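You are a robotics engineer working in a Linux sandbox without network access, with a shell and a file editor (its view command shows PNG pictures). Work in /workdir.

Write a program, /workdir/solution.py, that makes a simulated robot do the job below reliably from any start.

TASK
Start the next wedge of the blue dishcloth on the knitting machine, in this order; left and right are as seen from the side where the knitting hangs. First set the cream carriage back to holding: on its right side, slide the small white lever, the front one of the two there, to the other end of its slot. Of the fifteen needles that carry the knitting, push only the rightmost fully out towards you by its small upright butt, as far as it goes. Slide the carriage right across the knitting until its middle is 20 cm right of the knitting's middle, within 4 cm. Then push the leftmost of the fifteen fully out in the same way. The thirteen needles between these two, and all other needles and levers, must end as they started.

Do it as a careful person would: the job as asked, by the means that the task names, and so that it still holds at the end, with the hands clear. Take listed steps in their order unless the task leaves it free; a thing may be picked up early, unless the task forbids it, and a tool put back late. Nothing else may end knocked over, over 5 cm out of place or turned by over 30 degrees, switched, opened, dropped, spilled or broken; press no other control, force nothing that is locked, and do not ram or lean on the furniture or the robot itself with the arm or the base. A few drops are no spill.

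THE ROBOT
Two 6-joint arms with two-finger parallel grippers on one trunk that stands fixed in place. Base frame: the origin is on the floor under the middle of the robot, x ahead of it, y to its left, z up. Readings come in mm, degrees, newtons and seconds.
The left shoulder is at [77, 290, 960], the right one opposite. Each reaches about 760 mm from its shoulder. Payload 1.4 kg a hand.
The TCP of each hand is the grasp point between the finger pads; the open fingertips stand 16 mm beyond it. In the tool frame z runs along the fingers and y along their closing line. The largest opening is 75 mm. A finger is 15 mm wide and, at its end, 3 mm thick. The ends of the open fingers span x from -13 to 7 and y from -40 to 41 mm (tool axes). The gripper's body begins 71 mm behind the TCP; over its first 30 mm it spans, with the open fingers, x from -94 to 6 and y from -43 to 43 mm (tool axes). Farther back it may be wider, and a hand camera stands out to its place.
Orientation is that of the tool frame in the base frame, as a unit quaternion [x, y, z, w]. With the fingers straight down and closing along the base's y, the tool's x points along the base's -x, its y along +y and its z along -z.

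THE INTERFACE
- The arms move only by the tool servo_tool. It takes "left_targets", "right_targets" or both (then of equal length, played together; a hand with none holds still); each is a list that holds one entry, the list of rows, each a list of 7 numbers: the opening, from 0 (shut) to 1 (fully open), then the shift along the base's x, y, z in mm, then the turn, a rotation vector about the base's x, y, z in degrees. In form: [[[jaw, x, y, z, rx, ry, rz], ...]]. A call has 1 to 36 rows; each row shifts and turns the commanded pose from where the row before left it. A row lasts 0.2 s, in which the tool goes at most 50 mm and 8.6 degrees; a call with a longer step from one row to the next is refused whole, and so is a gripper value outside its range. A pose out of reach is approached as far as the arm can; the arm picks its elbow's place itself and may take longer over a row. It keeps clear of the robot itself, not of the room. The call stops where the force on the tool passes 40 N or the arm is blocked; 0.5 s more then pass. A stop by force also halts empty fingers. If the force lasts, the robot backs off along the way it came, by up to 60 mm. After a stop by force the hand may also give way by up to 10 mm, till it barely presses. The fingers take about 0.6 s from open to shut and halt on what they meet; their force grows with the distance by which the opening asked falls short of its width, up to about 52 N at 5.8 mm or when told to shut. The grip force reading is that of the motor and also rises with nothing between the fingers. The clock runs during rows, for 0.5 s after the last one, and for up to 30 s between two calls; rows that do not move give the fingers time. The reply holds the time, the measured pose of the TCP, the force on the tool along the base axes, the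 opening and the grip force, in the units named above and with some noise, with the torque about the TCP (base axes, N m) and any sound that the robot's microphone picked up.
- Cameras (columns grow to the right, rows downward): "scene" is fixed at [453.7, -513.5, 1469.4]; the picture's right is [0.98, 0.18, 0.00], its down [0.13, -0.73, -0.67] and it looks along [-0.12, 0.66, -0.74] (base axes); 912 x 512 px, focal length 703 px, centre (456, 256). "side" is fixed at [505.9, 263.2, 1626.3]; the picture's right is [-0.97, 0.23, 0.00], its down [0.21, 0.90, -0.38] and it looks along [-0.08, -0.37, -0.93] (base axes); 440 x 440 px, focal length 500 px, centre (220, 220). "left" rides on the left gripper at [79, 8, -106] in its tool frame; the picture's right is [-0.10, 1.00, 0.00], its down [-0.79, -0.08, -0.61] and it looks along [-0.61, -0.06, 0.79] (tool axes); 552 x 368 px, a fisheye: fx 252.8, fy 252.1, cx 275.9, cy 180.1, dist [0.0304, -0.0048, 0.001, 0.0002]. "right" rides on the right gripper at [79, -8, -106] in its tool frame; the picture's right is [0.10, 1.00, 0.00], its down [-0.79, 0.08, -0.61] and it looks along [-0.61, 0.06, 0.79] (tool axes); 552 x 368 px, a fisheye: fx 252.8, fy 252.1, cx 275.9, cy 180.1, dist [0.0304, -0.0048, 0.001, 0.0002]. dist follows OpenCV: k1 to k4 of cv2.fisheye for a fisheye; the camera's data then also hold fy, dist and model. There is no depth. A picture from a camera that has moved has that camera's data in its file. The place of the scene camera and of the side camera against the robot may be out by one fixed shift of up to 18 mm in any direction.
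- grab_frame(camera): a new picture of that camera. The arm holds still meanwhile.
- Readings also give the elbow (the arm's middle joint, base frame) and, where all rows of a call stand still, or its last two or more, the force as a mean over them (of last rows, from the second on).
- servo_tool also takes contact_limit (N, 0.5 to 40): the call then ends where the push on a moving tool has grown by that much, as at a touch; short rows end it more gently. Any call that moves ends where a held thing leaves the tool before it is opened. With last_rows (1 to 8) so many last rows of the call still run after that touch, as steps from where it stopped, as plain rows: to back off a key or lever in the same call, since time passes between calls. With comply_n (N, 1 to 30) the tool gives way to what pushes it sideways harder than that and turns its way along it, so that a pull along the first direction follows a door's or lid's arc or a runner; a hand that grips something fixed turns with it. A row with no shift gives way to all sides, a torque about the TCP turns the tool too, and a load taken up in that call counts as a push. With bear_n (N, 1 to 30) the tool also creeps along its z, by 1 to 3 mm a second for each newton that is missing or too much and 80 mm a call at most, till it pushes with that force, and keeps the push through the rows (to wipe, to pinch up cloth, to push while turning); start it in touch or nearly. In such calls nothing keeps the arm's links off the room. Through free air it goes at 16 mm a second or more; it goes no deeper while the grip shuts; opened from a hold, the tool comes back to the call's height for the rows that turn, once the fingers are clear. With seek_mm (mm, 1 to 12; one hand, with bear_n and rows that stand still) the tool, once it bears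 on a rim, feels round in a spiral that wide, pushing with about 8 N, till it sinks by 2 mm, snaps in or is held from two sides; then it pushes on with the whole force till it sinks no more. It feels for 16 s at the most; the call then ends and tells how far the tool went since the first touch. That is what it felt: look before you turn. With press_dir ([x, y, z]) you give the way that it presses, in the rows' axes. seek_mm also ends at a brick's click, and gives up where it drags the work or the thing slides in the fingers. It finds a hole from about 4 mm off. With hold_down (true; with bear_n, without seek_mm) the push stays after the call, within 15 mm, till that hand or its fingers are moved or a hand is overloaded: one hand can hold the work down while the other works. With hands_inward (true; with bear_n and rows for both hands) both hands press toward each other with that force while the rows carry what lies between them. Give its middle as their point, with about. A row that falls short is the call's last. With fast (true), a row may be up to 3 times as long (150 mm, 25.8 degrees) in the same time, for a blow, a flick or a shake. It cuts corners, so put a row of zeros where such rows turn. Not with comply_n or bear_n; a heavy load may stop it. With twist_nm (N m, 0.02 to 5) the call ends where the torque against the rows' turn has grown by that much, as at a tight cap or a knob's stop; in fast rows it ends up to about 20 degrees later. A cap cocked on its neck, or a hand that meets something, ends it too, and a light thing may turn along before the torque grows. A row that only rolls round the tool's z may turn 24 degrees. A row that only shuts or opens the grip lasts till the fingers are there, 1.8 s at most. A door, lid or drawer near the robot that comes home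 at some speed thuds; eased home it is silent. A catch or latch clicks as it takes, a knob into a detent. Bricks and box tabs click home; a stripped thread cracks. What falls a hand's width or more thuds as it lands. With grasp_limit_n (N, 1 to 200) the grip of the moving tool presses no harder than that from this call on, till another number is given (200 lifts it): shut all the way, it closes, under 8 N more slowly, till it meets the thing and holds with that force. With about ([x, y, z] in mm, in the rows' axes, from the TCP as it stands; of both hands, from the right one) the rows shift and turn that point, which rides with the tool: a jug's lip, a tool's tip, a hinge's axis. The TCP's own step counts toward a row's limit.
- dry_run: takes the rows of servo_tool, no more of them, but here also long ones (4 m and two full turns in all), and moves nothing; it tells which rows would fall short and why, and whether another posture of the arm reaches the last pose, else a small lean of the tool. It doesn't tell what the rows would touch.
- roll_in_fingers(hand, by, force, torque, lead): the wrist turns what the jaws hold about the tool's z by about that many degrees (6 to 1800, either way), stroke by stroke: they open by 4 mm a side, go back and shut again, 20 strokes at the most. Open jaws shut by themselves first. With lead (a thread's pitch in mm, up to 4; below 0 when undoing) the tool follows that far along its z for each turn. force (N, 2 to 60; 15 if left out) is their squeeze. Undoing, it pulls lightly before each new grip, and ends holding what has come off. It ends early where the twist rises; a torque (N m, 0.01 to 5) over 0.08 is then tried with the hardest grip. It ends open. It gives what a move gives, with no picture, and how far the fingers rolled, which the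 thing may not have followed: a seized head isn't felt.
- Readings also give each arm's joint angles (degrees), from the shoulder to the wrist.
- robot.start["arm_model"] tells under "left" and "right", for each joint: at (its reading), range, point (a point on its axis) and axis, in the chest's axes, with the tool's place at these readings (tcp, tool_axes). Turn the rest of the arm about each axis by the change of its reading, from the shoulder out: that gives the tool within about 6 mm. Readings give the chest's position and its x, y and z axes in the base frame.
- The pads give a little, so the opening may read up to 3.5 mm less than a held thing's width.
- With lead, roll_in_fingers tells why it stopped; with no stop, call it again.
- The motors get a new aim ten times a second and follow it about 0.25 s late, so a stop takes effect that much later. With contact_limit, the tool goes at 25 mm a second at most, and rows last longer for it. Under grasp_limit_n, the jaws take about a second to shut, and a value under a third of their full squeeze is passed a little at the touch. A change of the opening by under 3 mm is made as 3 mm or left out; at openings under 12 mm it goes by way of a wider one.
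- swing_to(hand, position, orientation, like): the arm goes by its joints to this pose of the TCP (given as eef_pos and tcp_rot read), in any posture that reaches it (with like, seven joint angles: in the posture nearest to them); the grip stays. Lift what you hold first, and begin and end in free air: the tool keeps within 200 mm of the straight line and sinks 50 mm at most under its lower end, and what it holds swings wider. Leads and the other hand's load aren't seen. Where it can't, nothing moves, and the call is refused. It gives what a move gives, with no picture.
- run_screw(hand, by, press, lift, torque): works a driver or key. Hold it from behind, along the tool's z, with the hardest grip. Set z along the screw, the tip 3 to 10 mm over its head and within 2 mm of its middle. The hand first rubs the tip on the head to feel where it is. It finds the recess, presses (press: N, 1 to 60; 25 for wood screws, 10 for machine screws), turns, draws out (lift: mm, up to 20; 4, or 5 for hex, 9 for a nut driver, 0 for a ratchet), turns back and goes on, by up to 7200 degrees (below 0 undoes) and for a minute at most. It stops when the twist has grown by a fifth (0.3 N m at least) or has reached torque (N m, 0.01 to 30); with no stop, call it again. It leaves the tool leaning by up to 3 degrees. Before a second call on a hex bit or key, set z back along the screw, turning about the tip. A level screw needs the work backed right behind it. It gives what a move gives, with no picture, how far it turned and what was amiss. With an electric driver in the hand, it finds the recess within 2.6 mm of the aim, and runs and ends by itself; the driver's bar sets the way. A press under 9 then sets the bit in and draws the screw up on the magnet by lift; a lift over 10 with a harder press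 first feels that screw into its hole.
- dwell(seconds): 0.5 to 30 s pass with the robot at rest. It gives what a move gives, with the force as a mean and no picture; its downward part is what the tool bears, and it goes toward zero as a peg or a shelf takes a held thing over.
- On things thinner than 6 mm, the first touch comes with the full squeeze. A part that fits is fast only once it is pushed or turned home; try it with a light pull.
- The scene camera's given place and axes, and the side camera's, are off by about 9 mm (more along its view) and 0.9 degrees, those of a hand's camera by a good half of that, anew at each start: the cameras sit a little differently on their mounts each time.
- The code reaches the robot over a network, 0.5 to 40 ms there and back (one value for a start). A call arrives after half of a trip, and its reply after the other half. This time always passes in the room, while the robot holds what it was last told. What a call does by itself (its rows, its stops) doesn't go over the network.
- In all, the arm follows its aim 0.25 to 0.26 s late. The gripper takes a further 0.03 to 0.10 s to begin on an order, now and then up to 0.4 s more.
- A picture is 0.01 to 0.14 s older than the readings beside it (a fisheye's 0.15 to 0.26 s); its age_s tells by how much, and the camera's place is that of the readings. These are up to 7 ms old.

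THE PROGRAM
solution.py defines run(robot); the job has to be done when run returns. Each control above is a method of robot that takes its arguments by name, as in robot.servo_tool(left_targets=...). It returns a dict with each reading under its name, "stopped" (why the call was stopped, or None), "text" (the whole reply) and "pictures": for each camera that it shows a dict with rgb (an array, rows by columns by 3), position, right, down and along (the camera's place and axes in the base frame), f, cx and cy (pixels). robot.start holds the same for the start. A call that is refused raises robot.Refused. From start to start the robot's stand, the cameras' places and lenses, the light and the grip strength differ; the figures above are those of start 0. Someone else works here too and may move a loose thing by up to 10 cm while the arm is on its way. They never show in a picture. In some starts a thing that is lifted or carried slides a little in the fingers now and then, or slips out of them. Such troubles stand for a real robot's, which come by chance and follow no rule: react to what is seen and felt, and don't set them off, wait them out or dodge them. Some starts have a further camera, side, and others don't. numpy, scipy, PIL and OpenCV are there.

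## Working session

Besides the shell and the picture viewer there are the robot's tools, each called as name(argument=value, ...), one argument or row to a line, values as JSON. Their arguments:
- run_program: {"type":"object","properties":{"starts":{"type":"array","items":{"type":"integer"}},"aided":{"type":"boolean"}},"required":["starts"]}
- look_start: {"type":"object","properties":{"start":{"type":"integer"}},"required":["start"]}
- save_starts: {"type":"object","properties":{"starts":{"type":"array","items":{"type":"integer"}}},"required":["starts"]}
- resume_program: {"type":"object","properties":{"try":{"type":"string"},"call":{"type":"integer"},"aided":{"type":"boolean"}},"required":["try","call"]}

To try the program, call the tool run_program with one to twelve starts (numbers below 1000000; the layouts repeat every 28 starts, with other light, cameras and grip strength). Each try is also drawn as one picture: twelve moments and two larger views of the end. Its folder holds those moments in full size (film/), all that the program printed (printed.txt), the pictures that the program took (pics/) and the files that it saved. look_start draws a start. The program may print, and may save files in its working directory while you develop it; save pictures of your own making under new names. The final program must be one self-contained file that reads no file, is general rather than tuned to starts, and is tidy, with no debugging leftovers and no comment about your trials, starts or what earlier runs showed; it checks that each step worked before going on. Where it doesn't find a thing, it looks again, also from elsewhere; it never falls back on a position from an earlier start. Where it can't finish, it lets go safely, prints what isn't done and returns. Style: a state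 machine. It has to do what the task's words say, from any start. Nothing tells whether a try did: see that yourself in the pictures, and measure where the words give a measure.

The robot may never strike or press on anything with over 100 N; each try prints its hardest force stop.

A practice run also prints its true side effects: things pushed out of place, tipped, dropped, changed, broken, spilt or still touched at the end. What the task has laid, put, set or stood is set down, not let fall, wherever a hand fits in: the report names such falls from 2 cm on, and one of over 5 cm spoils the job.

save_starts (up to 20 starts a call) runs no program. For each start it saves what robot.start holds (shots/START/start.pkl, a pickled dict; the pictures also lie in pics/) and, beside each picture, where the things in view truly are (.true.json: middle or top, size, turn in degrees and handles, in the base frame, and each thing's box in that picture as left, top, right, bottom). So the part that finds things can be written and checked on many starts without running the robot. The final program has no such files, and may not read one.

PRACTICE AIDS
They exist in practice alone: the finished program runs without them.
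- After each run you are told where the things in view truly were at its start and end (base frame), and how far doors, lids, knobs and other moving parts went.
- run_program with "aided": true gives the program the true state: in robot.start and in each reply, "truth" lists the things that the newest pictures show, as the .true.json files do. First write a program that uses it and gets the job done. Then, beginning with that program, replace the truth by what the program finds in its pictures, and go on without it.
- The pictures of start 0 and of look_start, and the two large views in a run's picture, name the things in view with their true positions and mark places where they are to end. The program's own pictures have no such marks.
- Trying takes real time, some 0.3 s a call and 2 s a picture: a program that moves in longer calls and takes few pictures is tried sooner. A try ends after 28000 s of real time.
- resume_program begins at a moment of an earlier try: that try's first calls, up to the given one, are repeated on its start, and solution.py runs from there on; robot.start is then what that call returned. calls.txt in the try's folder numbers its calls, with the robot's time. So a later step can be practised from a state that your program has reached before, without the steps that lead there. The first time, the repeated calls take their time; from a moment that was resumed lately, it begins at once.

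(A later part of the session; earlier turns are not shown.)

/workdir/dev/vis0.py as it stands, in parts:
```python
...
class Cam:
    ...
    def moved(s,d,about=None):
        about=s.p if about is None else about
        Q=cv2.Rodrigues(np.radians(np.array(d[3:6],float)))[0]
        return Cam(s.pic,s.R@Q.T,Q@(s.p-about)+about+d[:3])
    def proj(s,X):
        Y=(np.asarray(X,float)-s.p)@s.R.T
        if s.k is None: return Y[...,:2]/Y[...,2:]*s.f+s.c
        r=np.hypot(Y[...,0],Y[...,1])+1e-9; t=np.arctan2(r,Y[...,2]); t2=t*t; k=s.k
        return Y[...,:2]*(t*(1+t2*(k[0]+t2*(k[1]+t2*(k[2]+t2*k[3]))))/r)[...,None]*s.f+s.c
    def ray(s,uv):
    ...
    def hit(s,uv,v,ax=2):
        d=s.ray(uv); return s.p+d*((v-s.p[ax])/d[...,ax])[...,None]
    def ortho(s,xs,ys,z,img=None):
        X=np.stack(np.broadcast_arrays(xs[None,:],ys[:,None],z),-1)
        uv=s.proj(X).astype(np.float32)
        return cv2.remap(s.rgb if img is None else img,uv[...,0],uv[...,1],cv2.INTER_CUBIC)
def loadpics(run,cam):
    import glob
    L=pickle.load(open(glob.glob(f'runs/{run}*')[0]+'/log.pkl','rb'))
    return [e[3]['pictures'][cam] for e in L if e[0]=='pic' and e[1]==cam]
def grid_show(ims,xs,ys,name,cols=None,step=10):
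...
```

View /workdir/view/a.png

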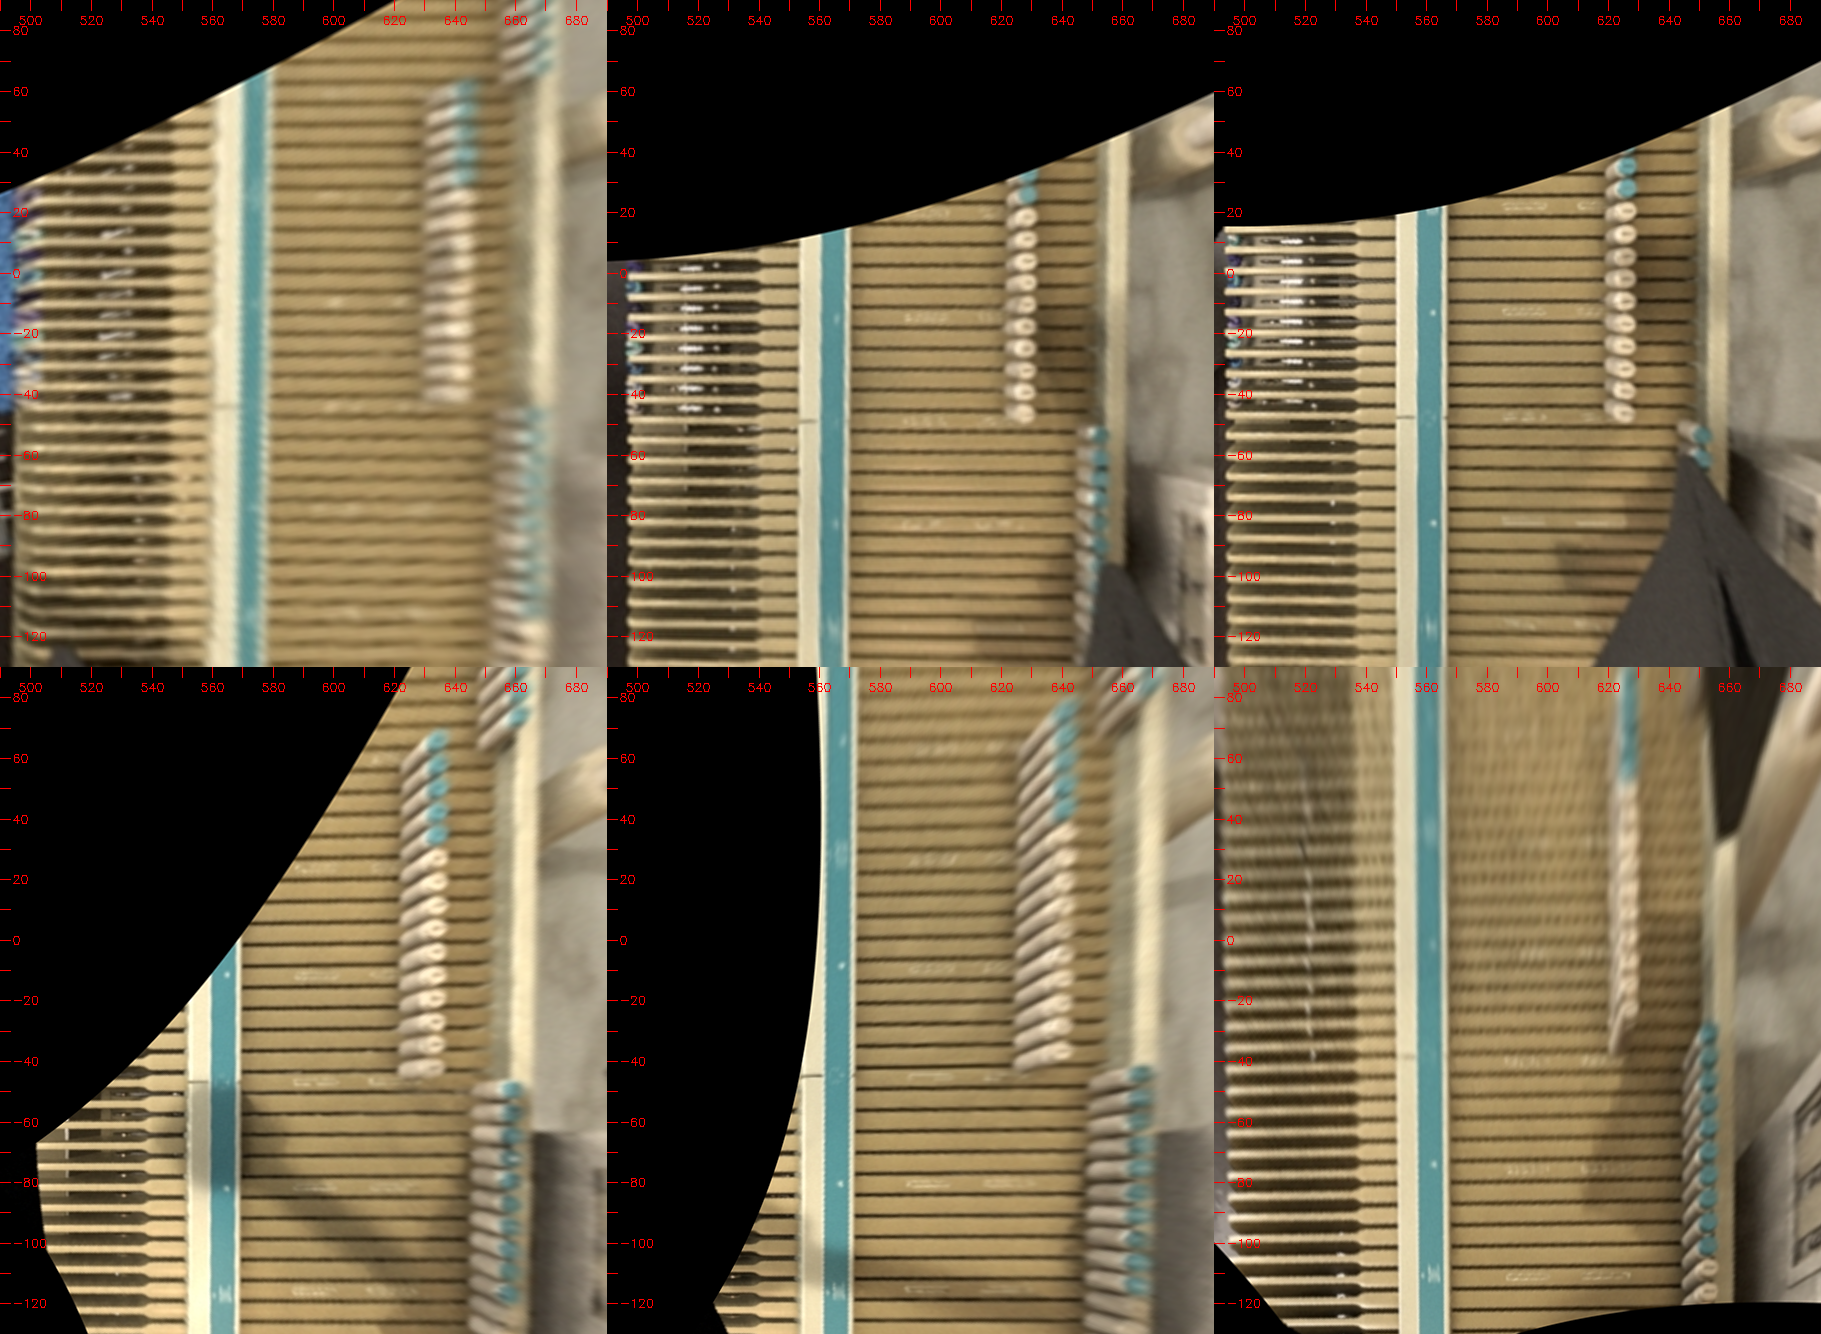

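```bash
cd /workdir; cat > dev/vis1.py <<'E'
PITCH=6.5
STRIP=np.array([-60.,0,1.5])
def valid_mask(cam):
    g=cam.rgb.astype(np.float32).mean(2)
    return g
def slot_field(cam,xs,ys):
    g=np.log(cam.ortho(xs,ys,0.).astype(np.float32)[...,:2].mean(2)+8)
    X=np.stack(np.broadcast_arrays(xs[None,:],ys[:,None],0.),-1)
    uv=cam.proj(X); h,w=cam.rgb.shape[:2]
    ok=(uv[...,0]>2)&(uv[...,0]<w-3)&(uv[...,1]>2)&(uv[...,1]<h-3)
    dy=ys[1]-ys[0];dx=xs[1]-xs[0]
    hp=ndi.gaussian_filter1d(g,3/dy,axis=0)-g
    sm=lambda a: ndi.gaussian_filter(a,(5/dy,2.5/dx),mode='constant')
    Z=sm(hp*np.exp(-2j*np.pi*ys/PITCH)[:,None])
    coh=np.abs(Z)/np.sqrt(sm(hp*hp)*sm(np.ones_like(hp))+1e-5)
    ok=ndi.minimum_filter(ok,(int(16/dy),int(6/dx)))
    return X,Z,coh*ok
def plane_jac(cam,X,about):
    # how the rectified position of the pixel now at X moves for a small camera move
    v=X-cam.p; J=[]
    for k in range(6):
        e=np.eye(3)[k%3]
        d=np.broadcast_to(e,X.shape) if k<3 else np.cross(e,X-about)*np.pi/180
        J.append(d-v*(d[...,2:]/v[...,2:]))
    return np.stack(J,-1)
def tealness(rgb):
    a=np.log(rgb.astype(np.float32)+10)
    return (a[...,1]+a[...,2])/2-a[...,0]
def strip_points(cam,ys,reach):
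    xs=STRIP[0]+np.arange(-reach-8,reach+8.01,.25)
    o=cam.ortho(xs,ys,STRIP[2]).astype(np.float32)
    r=np.log(o[...,0]+10); t=tealness(o)
    box=lambda a,w: ndi.uniform_filter1d(a,int(w/.25)|1,axis=1)
    c=box(t,6);sc=c-np.maximum(np.roll(c,28,1),np.roll(c,-28,1)); sc[:,:32]=sc[:,-32:]=-1
    i=sc.argmax(1); P=[]
    gr=ndi.gaussian_filter1d(o[...,0],2,axis=1,order=1)
    for k,j in enumerate(i):
        if sc[k,j]<.2: continue
        wa=np.clip(-gr[k,j-24:j-5],0,None)**3; wb=np.clip(gr[k,j+6:j+25],0,None)**3
        if wa.sum()<=0 or wb.sum()<=0: continue
        a=wa@xs[j-24:j-5]/wa.sum(); b=wb@xs[j+6:j+25]/wb.sum()
        P.append([(a+b)/2,ys[k],STRIP[2],b-a])
    return np.array(P).reshape(-1,4)
def fit_bed(cam,verbose=False,coarse=True,span=110):
    for it in range(9):
        yc=np.clip(cam.hit(cam.c+[0,-40],0)[1],cam.p[1]-60,cam.p[1]+60) if it==0 else yc
        W=min(span,50+15*it)
        xs=np.arange(-53,-6.,1.); ys=yc+np.arange(-W,W,.5)
        X,Z,coh=slot_field(cam,xs,ys); about=np.array([-30,yc,0.])
        J=plane_jac(cam,X,about)[...,1,:]
        k=PITCH/(2*np.pi)
        A=[];b=[];w=[]
        if it<3:
            for sl0,sl1,d in ((np.s_[:-8:4,::3],np.s_[8::4,::3],4),(np.s_[::4,:-4:3],np.s_[::4,4::3],4)):
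                A.append(((J[sl1]-J[sl0])/d).reshape(-1,6)); b.append((np.angle(Z[sl1]*Z[sl0].conj())*k/d).ravel()); w.append((np.minimum(coh[sl0],coh[sl1])>.35).ravel()/.03)
        else:
            s=np.s_[::8,::4]; good=coh[s]>.35
            m=np.angle((Z[s]/(np.abs(Z[s])+1e-9)*good).sum())
            A.append(J[s].reshape(-1,6)); b.append(((np.angle(Z[s]*np.exp(-1j*m))+m)*k).ravel()); w.append(good.ravel()/.15)
        S=strip_points(cam,yc+np.arange(-W-20,W+20,4.),25 if it<2 else 5)
        if len(S):
            A.append(plane_jac(cam,S[:,:3],about)[:,0]); b.append(STRIP[0]-S[:,0]); w.append(np.full(len(S),1/(.15 if it>=3 else 1.)))
        A=np.vstack(A);b=np.concatenate(b);w=np.concatenate(w);A=A[w>0];b=b[w>0];w=w[w>0]
        ww=w.copy()
        for _ in range(6):
            d=np.linalg.solve((A.T*ww**2)@A+np.diag([.01,.01,.01,.1,.1,.1]),(A.T*ww**2)@b)
            r=(b-A@d)*w; ww=w/np.sqrt(1+(r/1.5)**2)**2
        cam=cam.moved(d,about)
        if verbose: print(it,np.round(d,2),len(b),len(S),'med',np.median(abs(r)).round(2),'inl',(abs(r)<2).mean().round(2),'w',np.median(S[:,3]).round(2))
    return cam
E
cat > dev/an3.py <<'E'
exec(open('dev/base.py').read());exec(open('dev/vis0.py').read());exec(open('dev/vis1.py').read())
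np.set_printoptions(precision=2)
P=loadpics('004','right')
O=np.array([620,-46.75,795])
C=[]
for p,dy in zip(P,[-5,-1,-3,-3,-4,-9]):
    c=Cam(p);c.p=c.p-O+[0,dy,0]
    t=time.time();c2=fit_bed(c,True);print(c2.p-c.p+[0,dy,0],Rot.from_matrix(c2.R.T@c.R).as_rotvec(degrees=True),time.time()-t);C.append(c2)
xs=np.arange(-130,70,.33);ys=np.arange(130,-90,-.33)
grid_show([c.ortho(xs,ys,0.) for c in C],xs,ys,'view/a.png',3)
pickle.dump([(c.R,c.p) for c in C],open('dev/c004.pkl','wb'))
E
python3 dev/an3.py
```

```text
0 [-2.04  0.   -7.12 -1.12  1.08 -0.24] 1303 35 med 0.29 inl 0.99 w 6.6
1 [ 0.95  0.   -1.12  0.04 -0.18  0.06] 2011 40 med 0.27 inl 0.99 w 6.31
2 [-0.37  0.    0.43  0.4  -0.2   0.06] 2491 43 med 0.26 inl 0.99 w 6.32
3 [-0.05 -0.96 -0.02 -0.24  0.23 -0.02] 608 47 med 0.31 inl 0.99 w 6.35
4 [-0.05  0.01  0.05  0.04 -0.01  0.01] 668 50 med 0.32 inl 0.99 w 6.32
5 [-0. -0. -0. -0.  0. -0.] 668 50 med 0.32 inl 0.99 w 6.32
6 [ 0.  0.  0. -0.  0.  0.] 668 50 med 0.32 inl 0.99 w 6.33
7 [ 0.  0. -0. -0. -0.  0.] 668 50 med 0.32 inl 0.98 w 6.33
8 [ 0. -0.  0.  0. -0.  0.] 668 50 med 0.32 inl 0.99 w 6.32
[ 1.94 -2.28 -5.28] [-0.87  0.92 -0.12] 0.1947944164276123
0 [-2.37  0.   -6.33 -1.38  1.31  0.08] 1459 35 med 0.18 inl 1.0 w 7.33
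1 [-0.05  0.   -0.41  0.09 -0.1   0.03] 2026 43 med 0.13 inl 1.0 w 7.05
2 [ 0.01  0.   -0.07 -0.2   0.02 -0.04] 2497 49 med 0.14 inl 1.0 w 7.02
3 [-0.04 -1.34  0.36  0.34 -0.12  0.04] 628 53 med 0.23 inl 1.0 w 7.03
4 [-0.   -0.01 -0.01  0.03 -0.01  0.01] 663 56 med 0.21 inl 1.0 w 7.04
5 [ 0. -0. -0. -0.  0.  0.] 663 56 med 0.22 inl 1.0 w 7.04
6 [ 0.  0.  0. -0.  0.  0.] 663 56 med 0.22 inl 1.0 w 7.04
7 [-0. -0.  0.  0.  0. -0.] 663 56 med 0.22 inl 1.0 w 7.04
8 [ 0.  0. -0. -0. -0.  0.] 663 56 med 0.22 inl 1.0 w 7.04
[ 0.94  1.11 -6.51] [-1.12  1.1   0.11] 0.17623543739318848
0 [-0.25  0.   -6.63 -1.43  1.12 -0.05] 1553 35 med 0.09 inl 1.0 w 7.63
1 [-0.13  0.    0.27  0.29  0.08 -0.03] 2022 39 med 0.09 inl 1.0 w 7.23
2 [ 0.01  0.   -0.12  0.1   0.03 -0.02] 2322 43 med 0.08 inl 1.0 w 7.23
3 [-0.01 -2.23  0.01  0.03 -0.15  0.04] 535 47 med 0.17 inl 1.0 w 7.21
4 [ 0.01  0.    0.02  0.03 -0.02  0.  ] 570 50 med 0.18 inl 1.0 w 7.21
5 [ 0.  0.  0.  0. -0. -0.] 570 50 med 0.18 inl 1.0 w 7.22
6 [-0.  0.  0.  0. -0.  0.] 570 50 med 0.18 inl 1.0 w 7.22
7 [ 0. -0. -0. -0. -0. -0.] 570 50 med 0.18 inl 1.0 w 7.22
8 [-0.  0. -0.  0. -0.  0.] 570 50 med 0.18 inl 1.0 w 7.22
[ 2.24 -2.73 -6.5 ] [-0.98  1.05 -0.05] 0.16549062728881836
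0 [ 0.77  0.   -5.55 -0.61  1.19 -0.24] 1380 24 med 0.11 inl 1.0 w 7.68
1 [-0.05  0.   -0.26 -0.35  0.04 -0.07] 1773 28 med 0.1 inl 1.0 w 7.28
2 [ 0.07  0.   -0.01  0.05 -0.02 -0.06] 2065 31 med 0.1 inl 1.0 w 7.27
3 [-0.05  0.38  0.06 -0.09 -0.1   0.04] 484 35 med 0.14 inl 1.0 w 7.25
4 [-0.01  0.   -0.01  0.01  0.03  0.01] 535 39 med 0.14 inl 1.0 w 7.26
5 [-0. -0.  0.  0.  0.  0.] 535 39 med 0.14 inl 1.0 w 7.26
6 [-0.  0. -0. -0.  0.  0.] 535 39 med 0.14 inl 1.0 w 7.26
7 [-0.  0.  0.  0.  0.  0.] 535 39 med 0.14 inl 1.0 w 7.26
8 [ 0.  0. -0. -0. -0. -0.] 535 39 med 0.14 inl 1.0 w 7.26
[ 2.9  -0.23 -3.72] [-0.98  1.14 -0.32] 0.15108537673950195
0 [ 0.    0.   -4.81 -1.    0.57 -0.48] 1427 35 med 0.1 inl 1.0 w 7.72
1 [ 0.01  0.   -0.38 -0.03  0.48  0.1 ] 2026 43 med 0.1 inl 1.0 w 7.3
2 [ 0.16  0.   -0.22  0.06 -0.   -0.04] 2498 50 med 0.09 inl 1.0 w 7.24
3 [ 0.02  2.38 -0.    0.02 -0.06  0.04] 634 58 med 0.2 inl 1.0 w 7.22
4 [-0.02 -0.02  0.05 -0.03 -0.03 -0.02] 725 65 med 0.14 inl 1.0 w 7.22
5 [-0. -0.  0. -0. -0. -0.] 725 65 med 0.14 inl 1.0 w 7.22
6 [ 0.  0.  0. -0. -0. -0.] 725 65 med 0.14 inl 1.0 w 7.22
7 [-0. -0. -0.  0.  0.  0.] 725 65 med 0.14 inl 1.0 w 7.22
8 [ 0.  0. -0. -0. -0. -0.] 725 65 med 0.14 inl 1.0 w 7.22
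[ 1.3   0.59 -2.79] [-0.98  0.96 -0.39] 0.13721966743469238
0 [-3.39  0.   -6.29  0.36  0.51 -0.37] 840 23 med 0.11 inl 1.0 w 7.74
1 [ 0.11  0.    0.92 -0.77  0.06 -0.02] 1117 28 med 0.06 inl 1.0 w 7.27
2 [ 0.04  0.    0.21 -0.15  0.07  0.05] 1344 31 med 0.06 inl 1.0 w 7.32
3 [ 0.09 -3.41  0.33 -0.18  0.08  0.07] 345 35 med 0.09 inl 1.0 w 7.31
4 [-0.02  0.09 -0.13  0.06  0.01 -0.01] 397 39 med 0.09 inl 1.0 w 7.3
5 [-0.    0.01 -0.01  0.01  0.   -0.  ] 397 39 med 0.09 inl 1.0 w 7.29
6 [-0.  0. -0.  0. -0.  0.] 397 39 med 0.08 inl 1.0 w 7.29
7 [ 0. -0.  0. -0.  0. -0.] 397 39 med 0.08 inl 1.0 w 7.29
8 [-0. -0.  0. -0. -0.  0.] 397 39 med 0.08 inl 1.0 w 7.28
[ -2.23 -11.22  -4.17] [-0.67  0.72 -0.28] 0.1245732307434082
```

View /workdir/view/a.png

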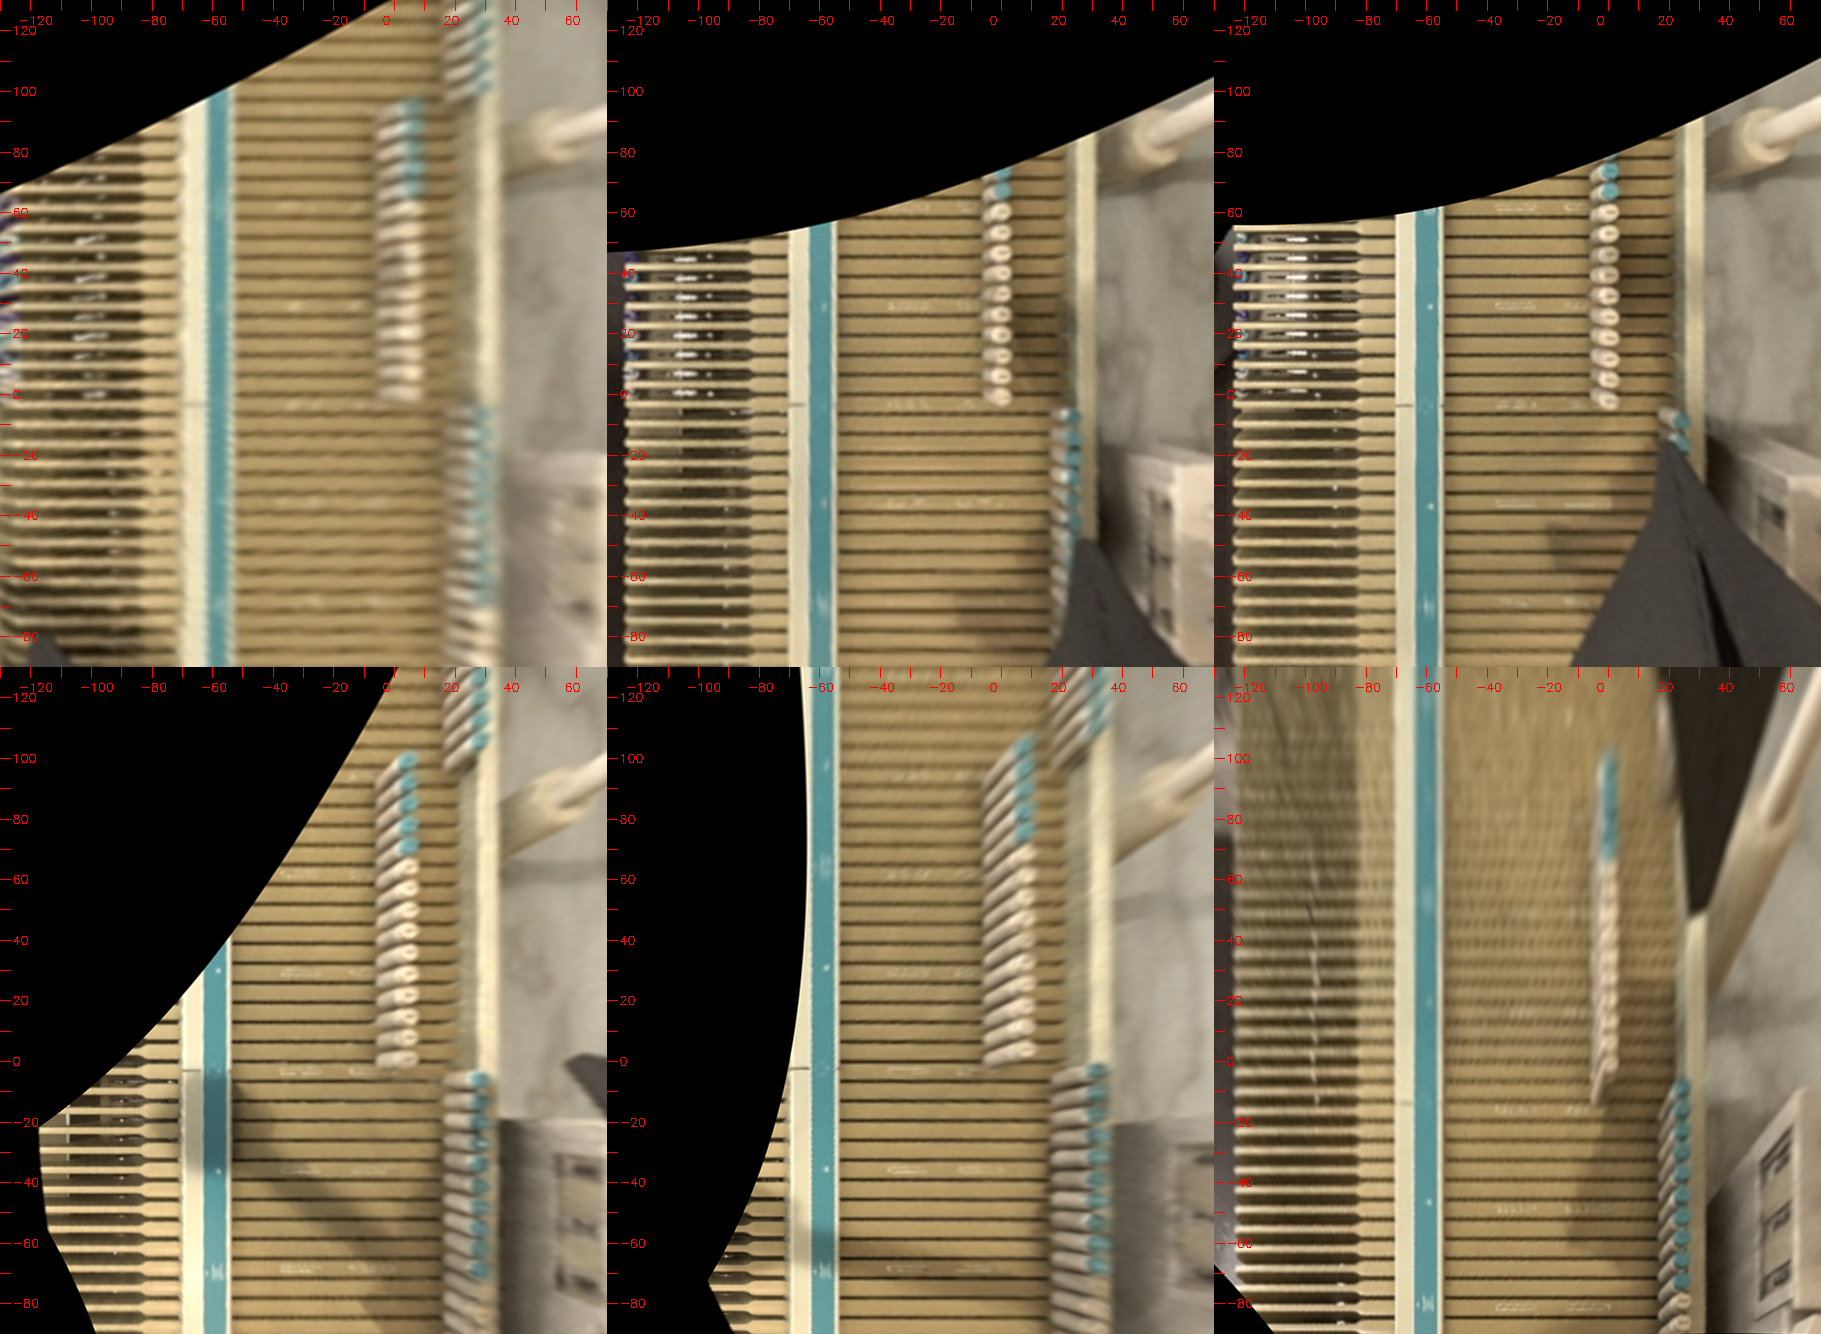

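```bash
cd /workdir; cat > dev/an4.py <<'E'
exec(open('dev/base.py').read());exec(open('dev/vis0.py').read());exec(open('dev/vis1.py').read())
np.set_printoptions(precision=2)
P=loadpics('004','right')
C=[Cam(p,R,q) for p,(R,q) in zip(P,pickle.load(open('dev/c004.pkl','rb')))]
C[5].p=C[5].p+[0,13,0]
def tri(cams,uvs):
    A=np.zeros((3,3));b=np.zeros(3)
    for c,uv in zip(cams,uvs):
        d=c.ray(uv);M=np.eye(3)-np.outer(d,d);A+=M;b+=M@c.p
    X=np.linalg.solve(A,b)
    return X,[np.round(c.proj(X)-uv,2) for c,uv in zip(cams,uvs)]
def blob(c,X,feat,rad=2.6):
    X=np.array(X,float)
    for _ in range(5):
        xs=X[0]+np.arange(-4,4.01,.1);ys=X[1]+np.arange(-4,4.01,.1)
        o=feat(c.ortho(xs,ys,X[2])); m=np.hypot(*np.meshgrid(xs-X[0],ys-X[1]))<rad
        w=np.clip(o-(np.percentile(o[m],20)+o[m].max())/2,0,None)*m
        X[0]=w.sum(0)@xs/w.sum();X[1]=w.sum(1)@ys/w.sum()
    return c.proj(X)
red=lambda o:o[...,0].astype(float)
for X,idx in (([-59.5,29.2,1],[1,2,3,4,5]),([-59.5,-36,1],[1,2,3,4,5])):
    print(tri([C[i] for i in idx],[blob(C[i],X,red,2) for i in idx]))
for X,idx in (([-3,65,8],[1,2,3,4]),([-3,71.5,8],[2,3,4]),([19,-6.5,8],[1,3,4,5]),([19,-13,8],[1,3,4,5])):
    print(tri([C[i] for i in idx],[blob(C[i],X,tealness,3) for i in idx]))
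xs=np.arange(-20,45,.11);ys=np.arange(80,-25,-.11)
grid_show([c.ortho(xs,ys,8.) for c in C],xs,ys,'view/a.png',3,5)
E
python3 dev/an4.py
```

```text
(array([-58.  ,  29.4 ,   1.17]), [array([ 1.25, -0.87]), array([ 1.75, -0.64]), array([0.55, 1.14]), array([-1.12,  1.02]), array([3.7, 0.5])])
(array([-58.09, -35.7 ,   1.82]), [array([-3.56,  0.09]), array([ 0.92, -0.36]), array([1.65, 0.44]), array([0.43, 1.81]), array([-1.06, -1.04])])
(array([-3.54, 65.3 ,  7.76]), [array([ 0.08, -0.26]), array([-0.35, -0.  ]), array([0.07, 0.11]), array([-0.2 ,  0.14])])
(array([-3.25, 71.64,  7.43]), [array([-0.07, -0.07]), array([0.03, 0.  ]), array([-0.06,  0.04])])
(array([18.92, -6.27,  7.24]), [array([0.04, 0.03]), array([ 0.3 , -0.04]), array([-0.05,  0.19]), array([ 0.37, -0.23])])
(array([ 18.94, -13.39,   7.35]), [array([-0.04, -0.3 ]), array([0.11, 0.38]), array([0.  , 0.12]), array([ 0.28, -0.2 ])])
```

View /workdir/view/a.png

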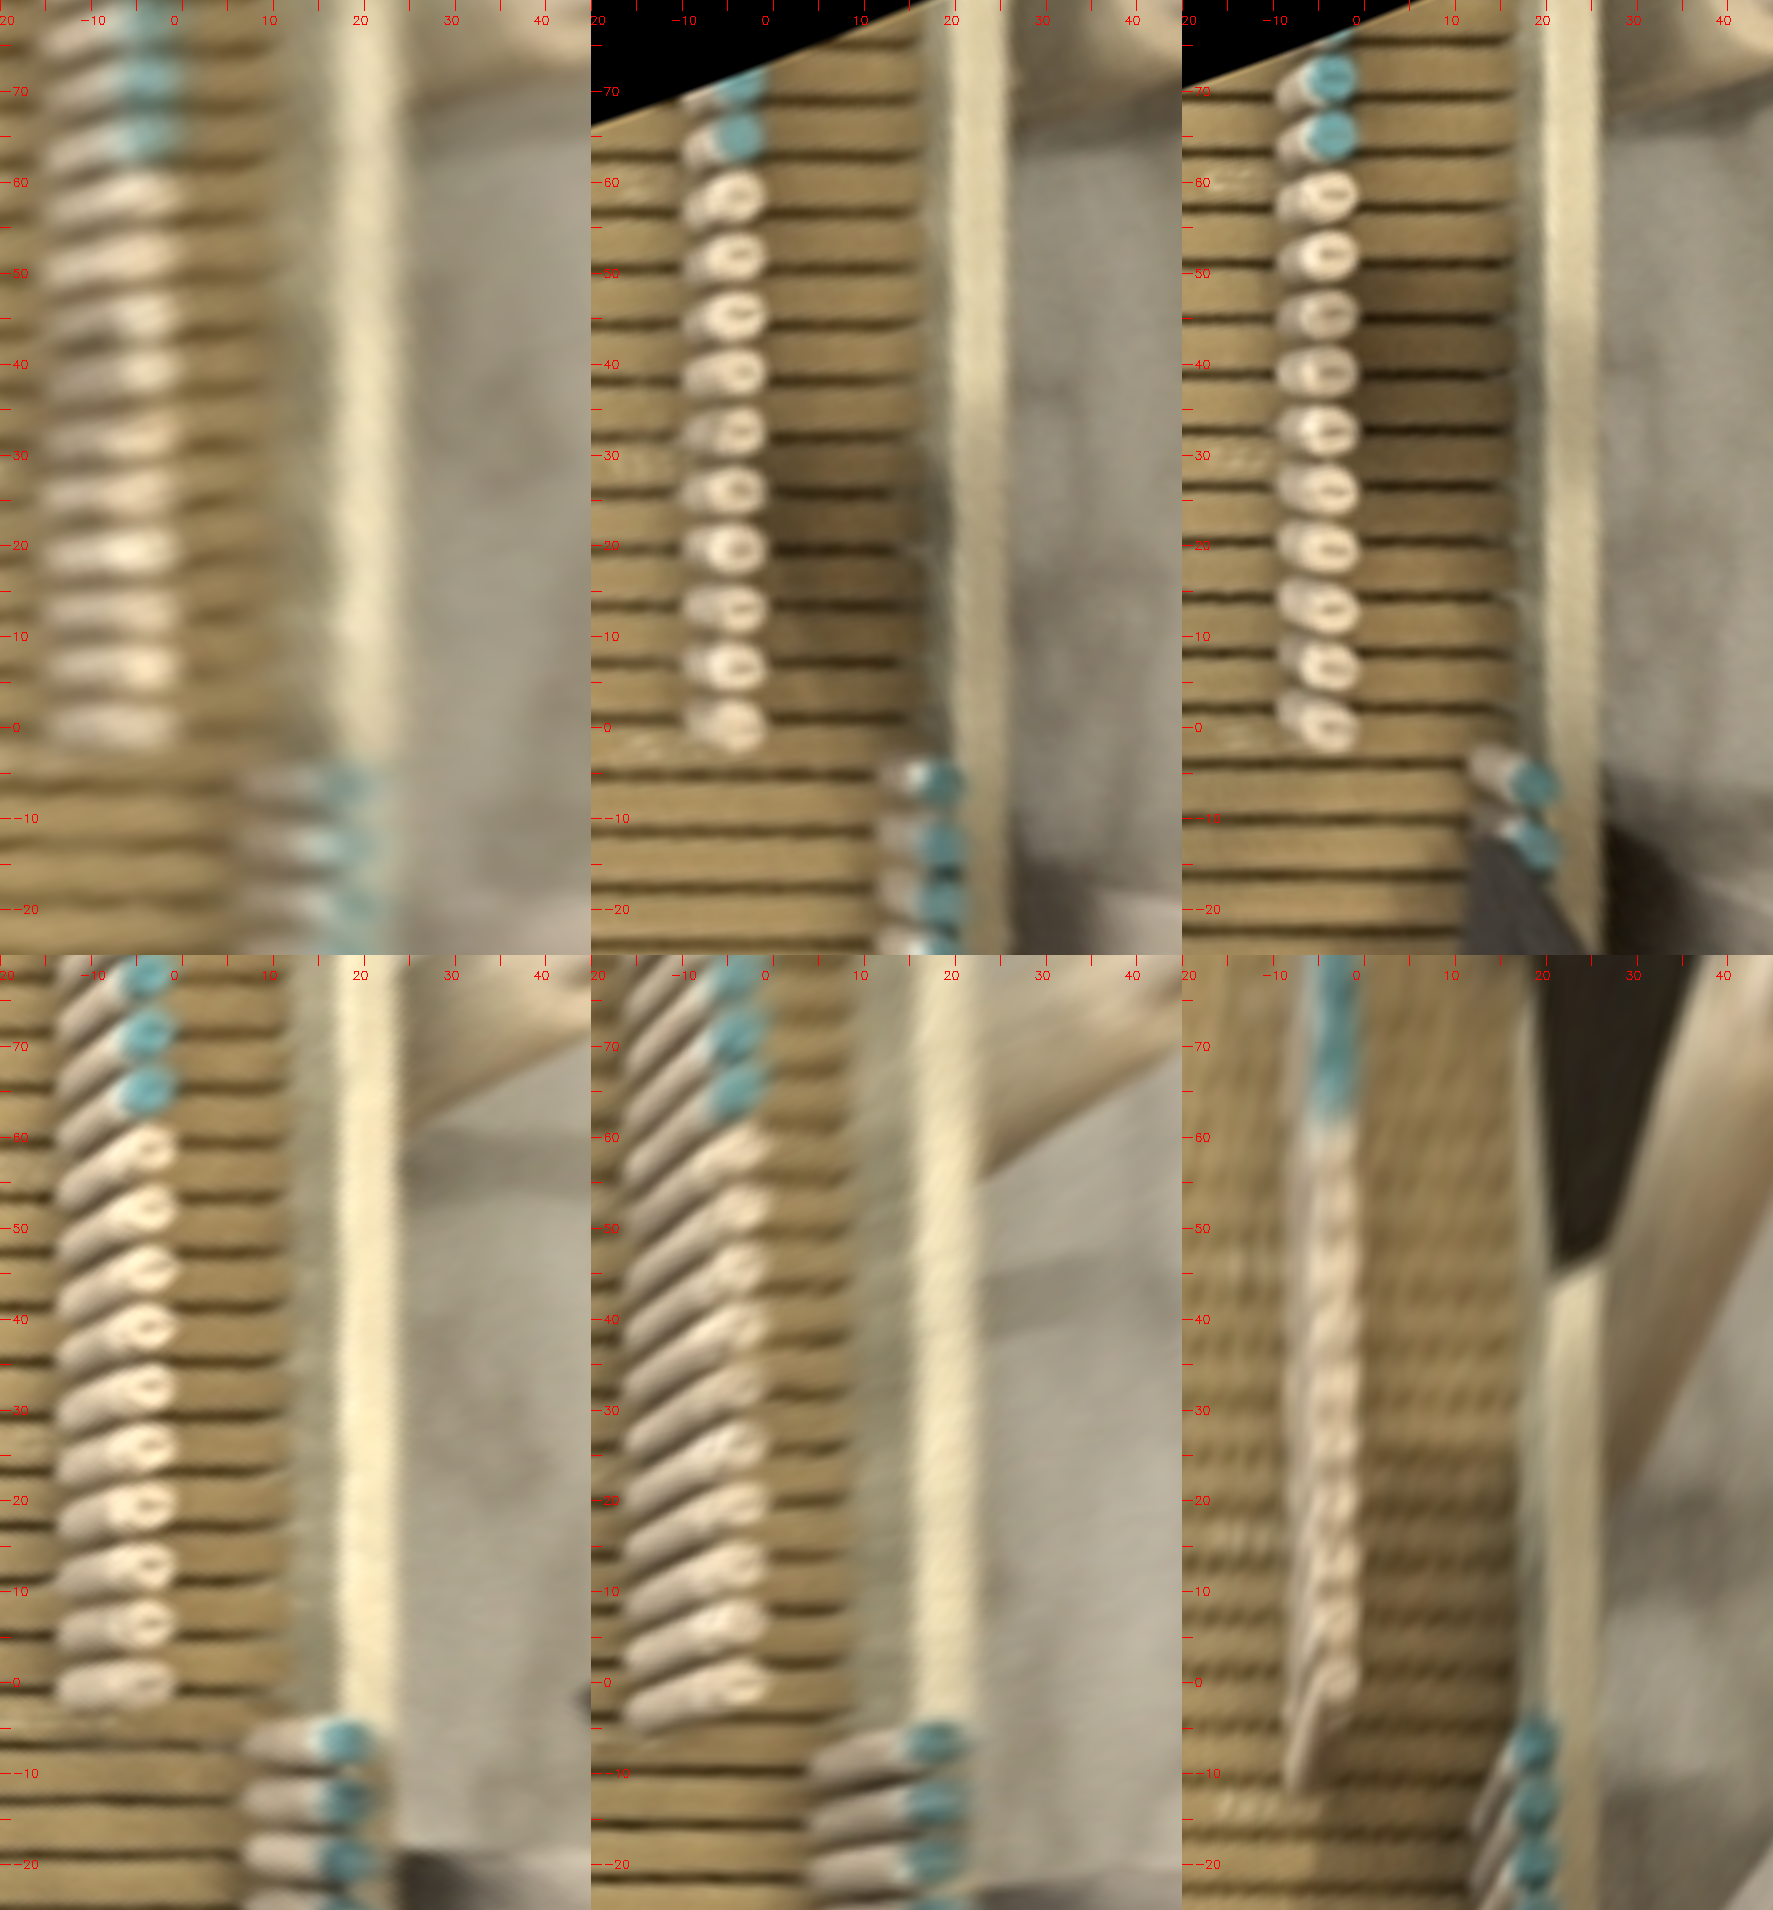

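```bash
cd /workdir; cat > dev/an5.py <<'E'
exec(open('dev/base.py').read());exec(open('dev/vis0.py').read());exec(open('dev/vis1.py').read())
np.set_printoptions(precision=2)
L=pickle.load(open('runs/004_start0/log.pkl','rb'))
out=[];last=None
for e in L:
    if e[0]=='rows': last=e[4]
    elif e[1]=='left': out.append((e[3]['pictures']['left'],np.array(last['right_eef_pos']),Rot.from_quat(last['right_tcp_rot']).as_matrix()))
ims=[]
zs=np.arange(-110,30,.2)
for k,(pic,p,R) in enumerate(out[:5]):
    c=Cam(pic); c=Cam(pic,c.R@R,(c.p-p)@R); print(c.p)
    if k in (0,):
        a=np.arange(30,-100,-.2)
        X=np.stack(np.broadcast_arrays(a[:,None],2.,zs[None,:]),-1)
    elif k in (2,4):
        a=np.arange(65,-65,-.2)
        X=np.stack(np.broadcast_arrays(5.,a[:,None],zs[None,:]),-1)
    else: continue
    uv=c.proj(X).astype(np.float32); ims.append(cv2.remap(c.rgb,uv[...,0],uv[...,1],cv2.INTER_CUBIC))
    grid_show([ims[-1]],zs,a,f'view/t{k}.png')
cv2.imwrite('view/a.png',np.hstack([cv2.imread(f'view/t{k}.png') for k in (0,2,4)]))
E
python3 dev/an5.py
```

```text
[ 27.1  126.79  30.32]
[112.34  70.36  17.  ]
[131.27  -3.38  24.45]
[129.42  -2.58  24.84]
[130.48  -2.16  24.27]
```

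View /workdir/view/a.png

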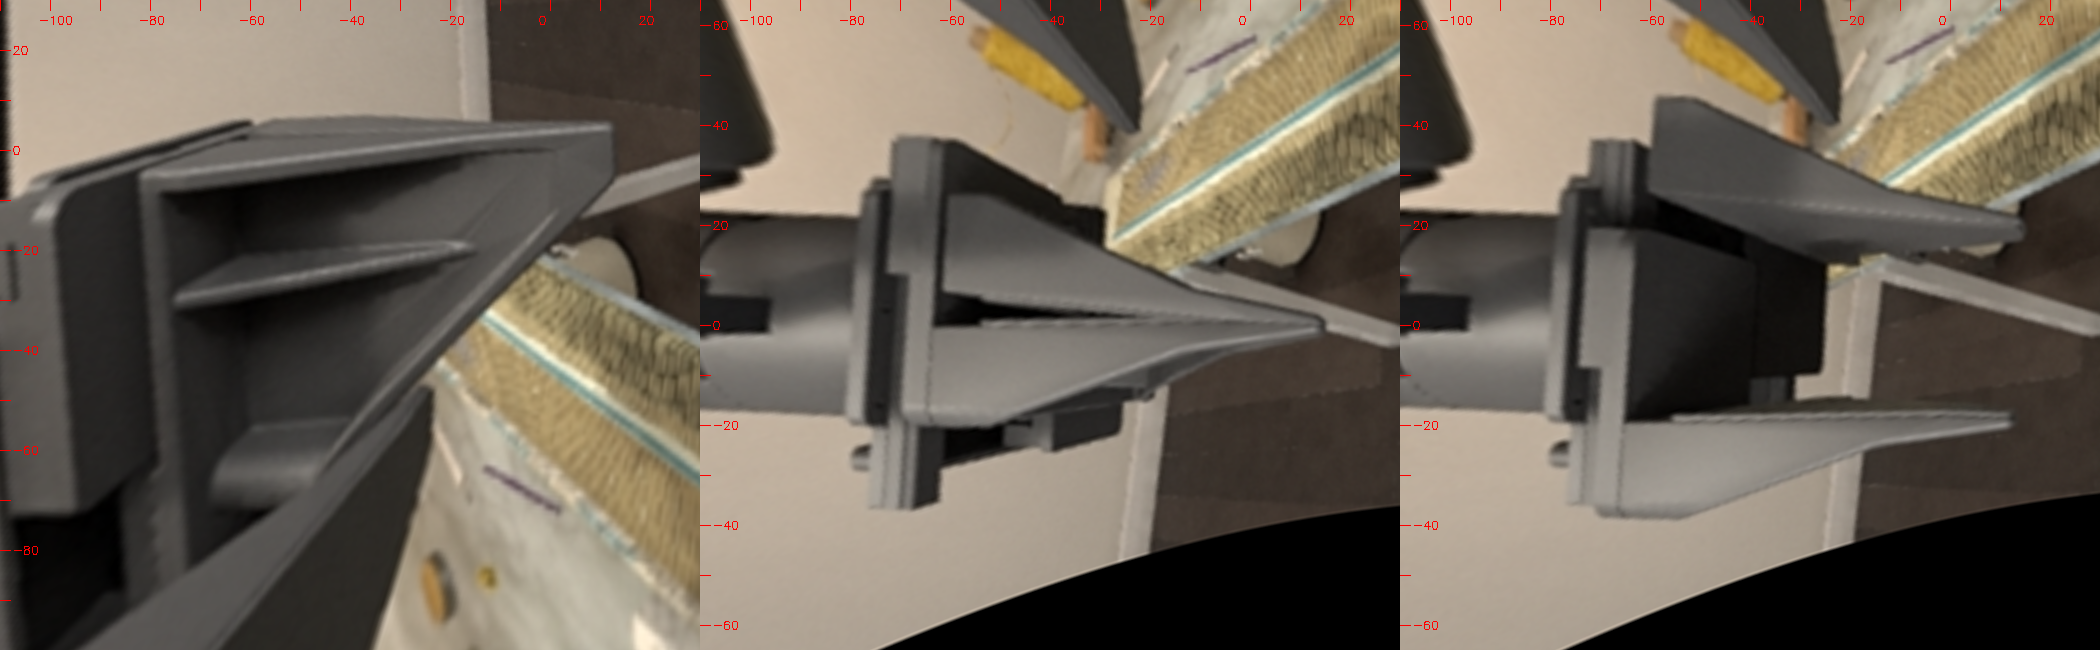

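```bash
cd /workdir; cat > dev/an6.py <<'E'
exec(open('dev/base.py').read());exec(open('dev/vis0.py').read());exec(open('dev/vis1.py').read());exec(open('dev/kin.py').read())
import glob
def box(x0,x1,y0,y1,z0,z1):
    L=[]
    for y in(y0,y1):
        for z in(z0,z1): L.append(([x0,y,z],[x1,y,z]))
    for x in(x0,x1):
        for z in(z0,z1): L.append(([x,y0,z],[x,y1,z]))
        for y in(y0,y1): L.append(([x,y,z0],[x,y,z1]))
    return L
def draw(c,L,sc,im,col=(255,0,0)):
    for a,b in L:
        uv=c.proj(np.linspace(a,b,20))*sc+(sc-1)/2
        cv2.polylines(im,[np.round(uv*8).astype(np.int32)],False,col,1,cv2.LINE_AA,3)
ims=[]
for s in (3,13,12,15,22,18):
    d=pickle.load(open(f'shots/{s}/start.pkl','rb'))
    T={}
    for f in glob.glob(f'shots/{s}/pics/*.true.json'):
        for x in json.load(open(f))['things']: T[x['name']]=x
    O=np.array(T['carriage']['centre'])-[544,226,813]+[620,-46.75,795]
    c=Cam(d['pictures']['scene']);c.p=c.p-O
    im=cv2.resize(c.rgb,None,fx=1,fy=1)
    L=box(-172,28,175,371,8,36)+[([58,84,-10],[58,84,30]),([58,84,30],[58,84,400]),([-89,84,414],[109,84,394]),([-89,84,414],[-140,273,40]),([-57,-440,0],[-57,440,0])]
    draw(c,L,1,im); ims.append(im)
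cv2.imwrite('view/a.png',np.vstack([np.hstack(ims[i:i+2]) for i in (0,2,4)])[:,:,::-1])
E
python3 dev/an6.py
```

```text
(no output)
```

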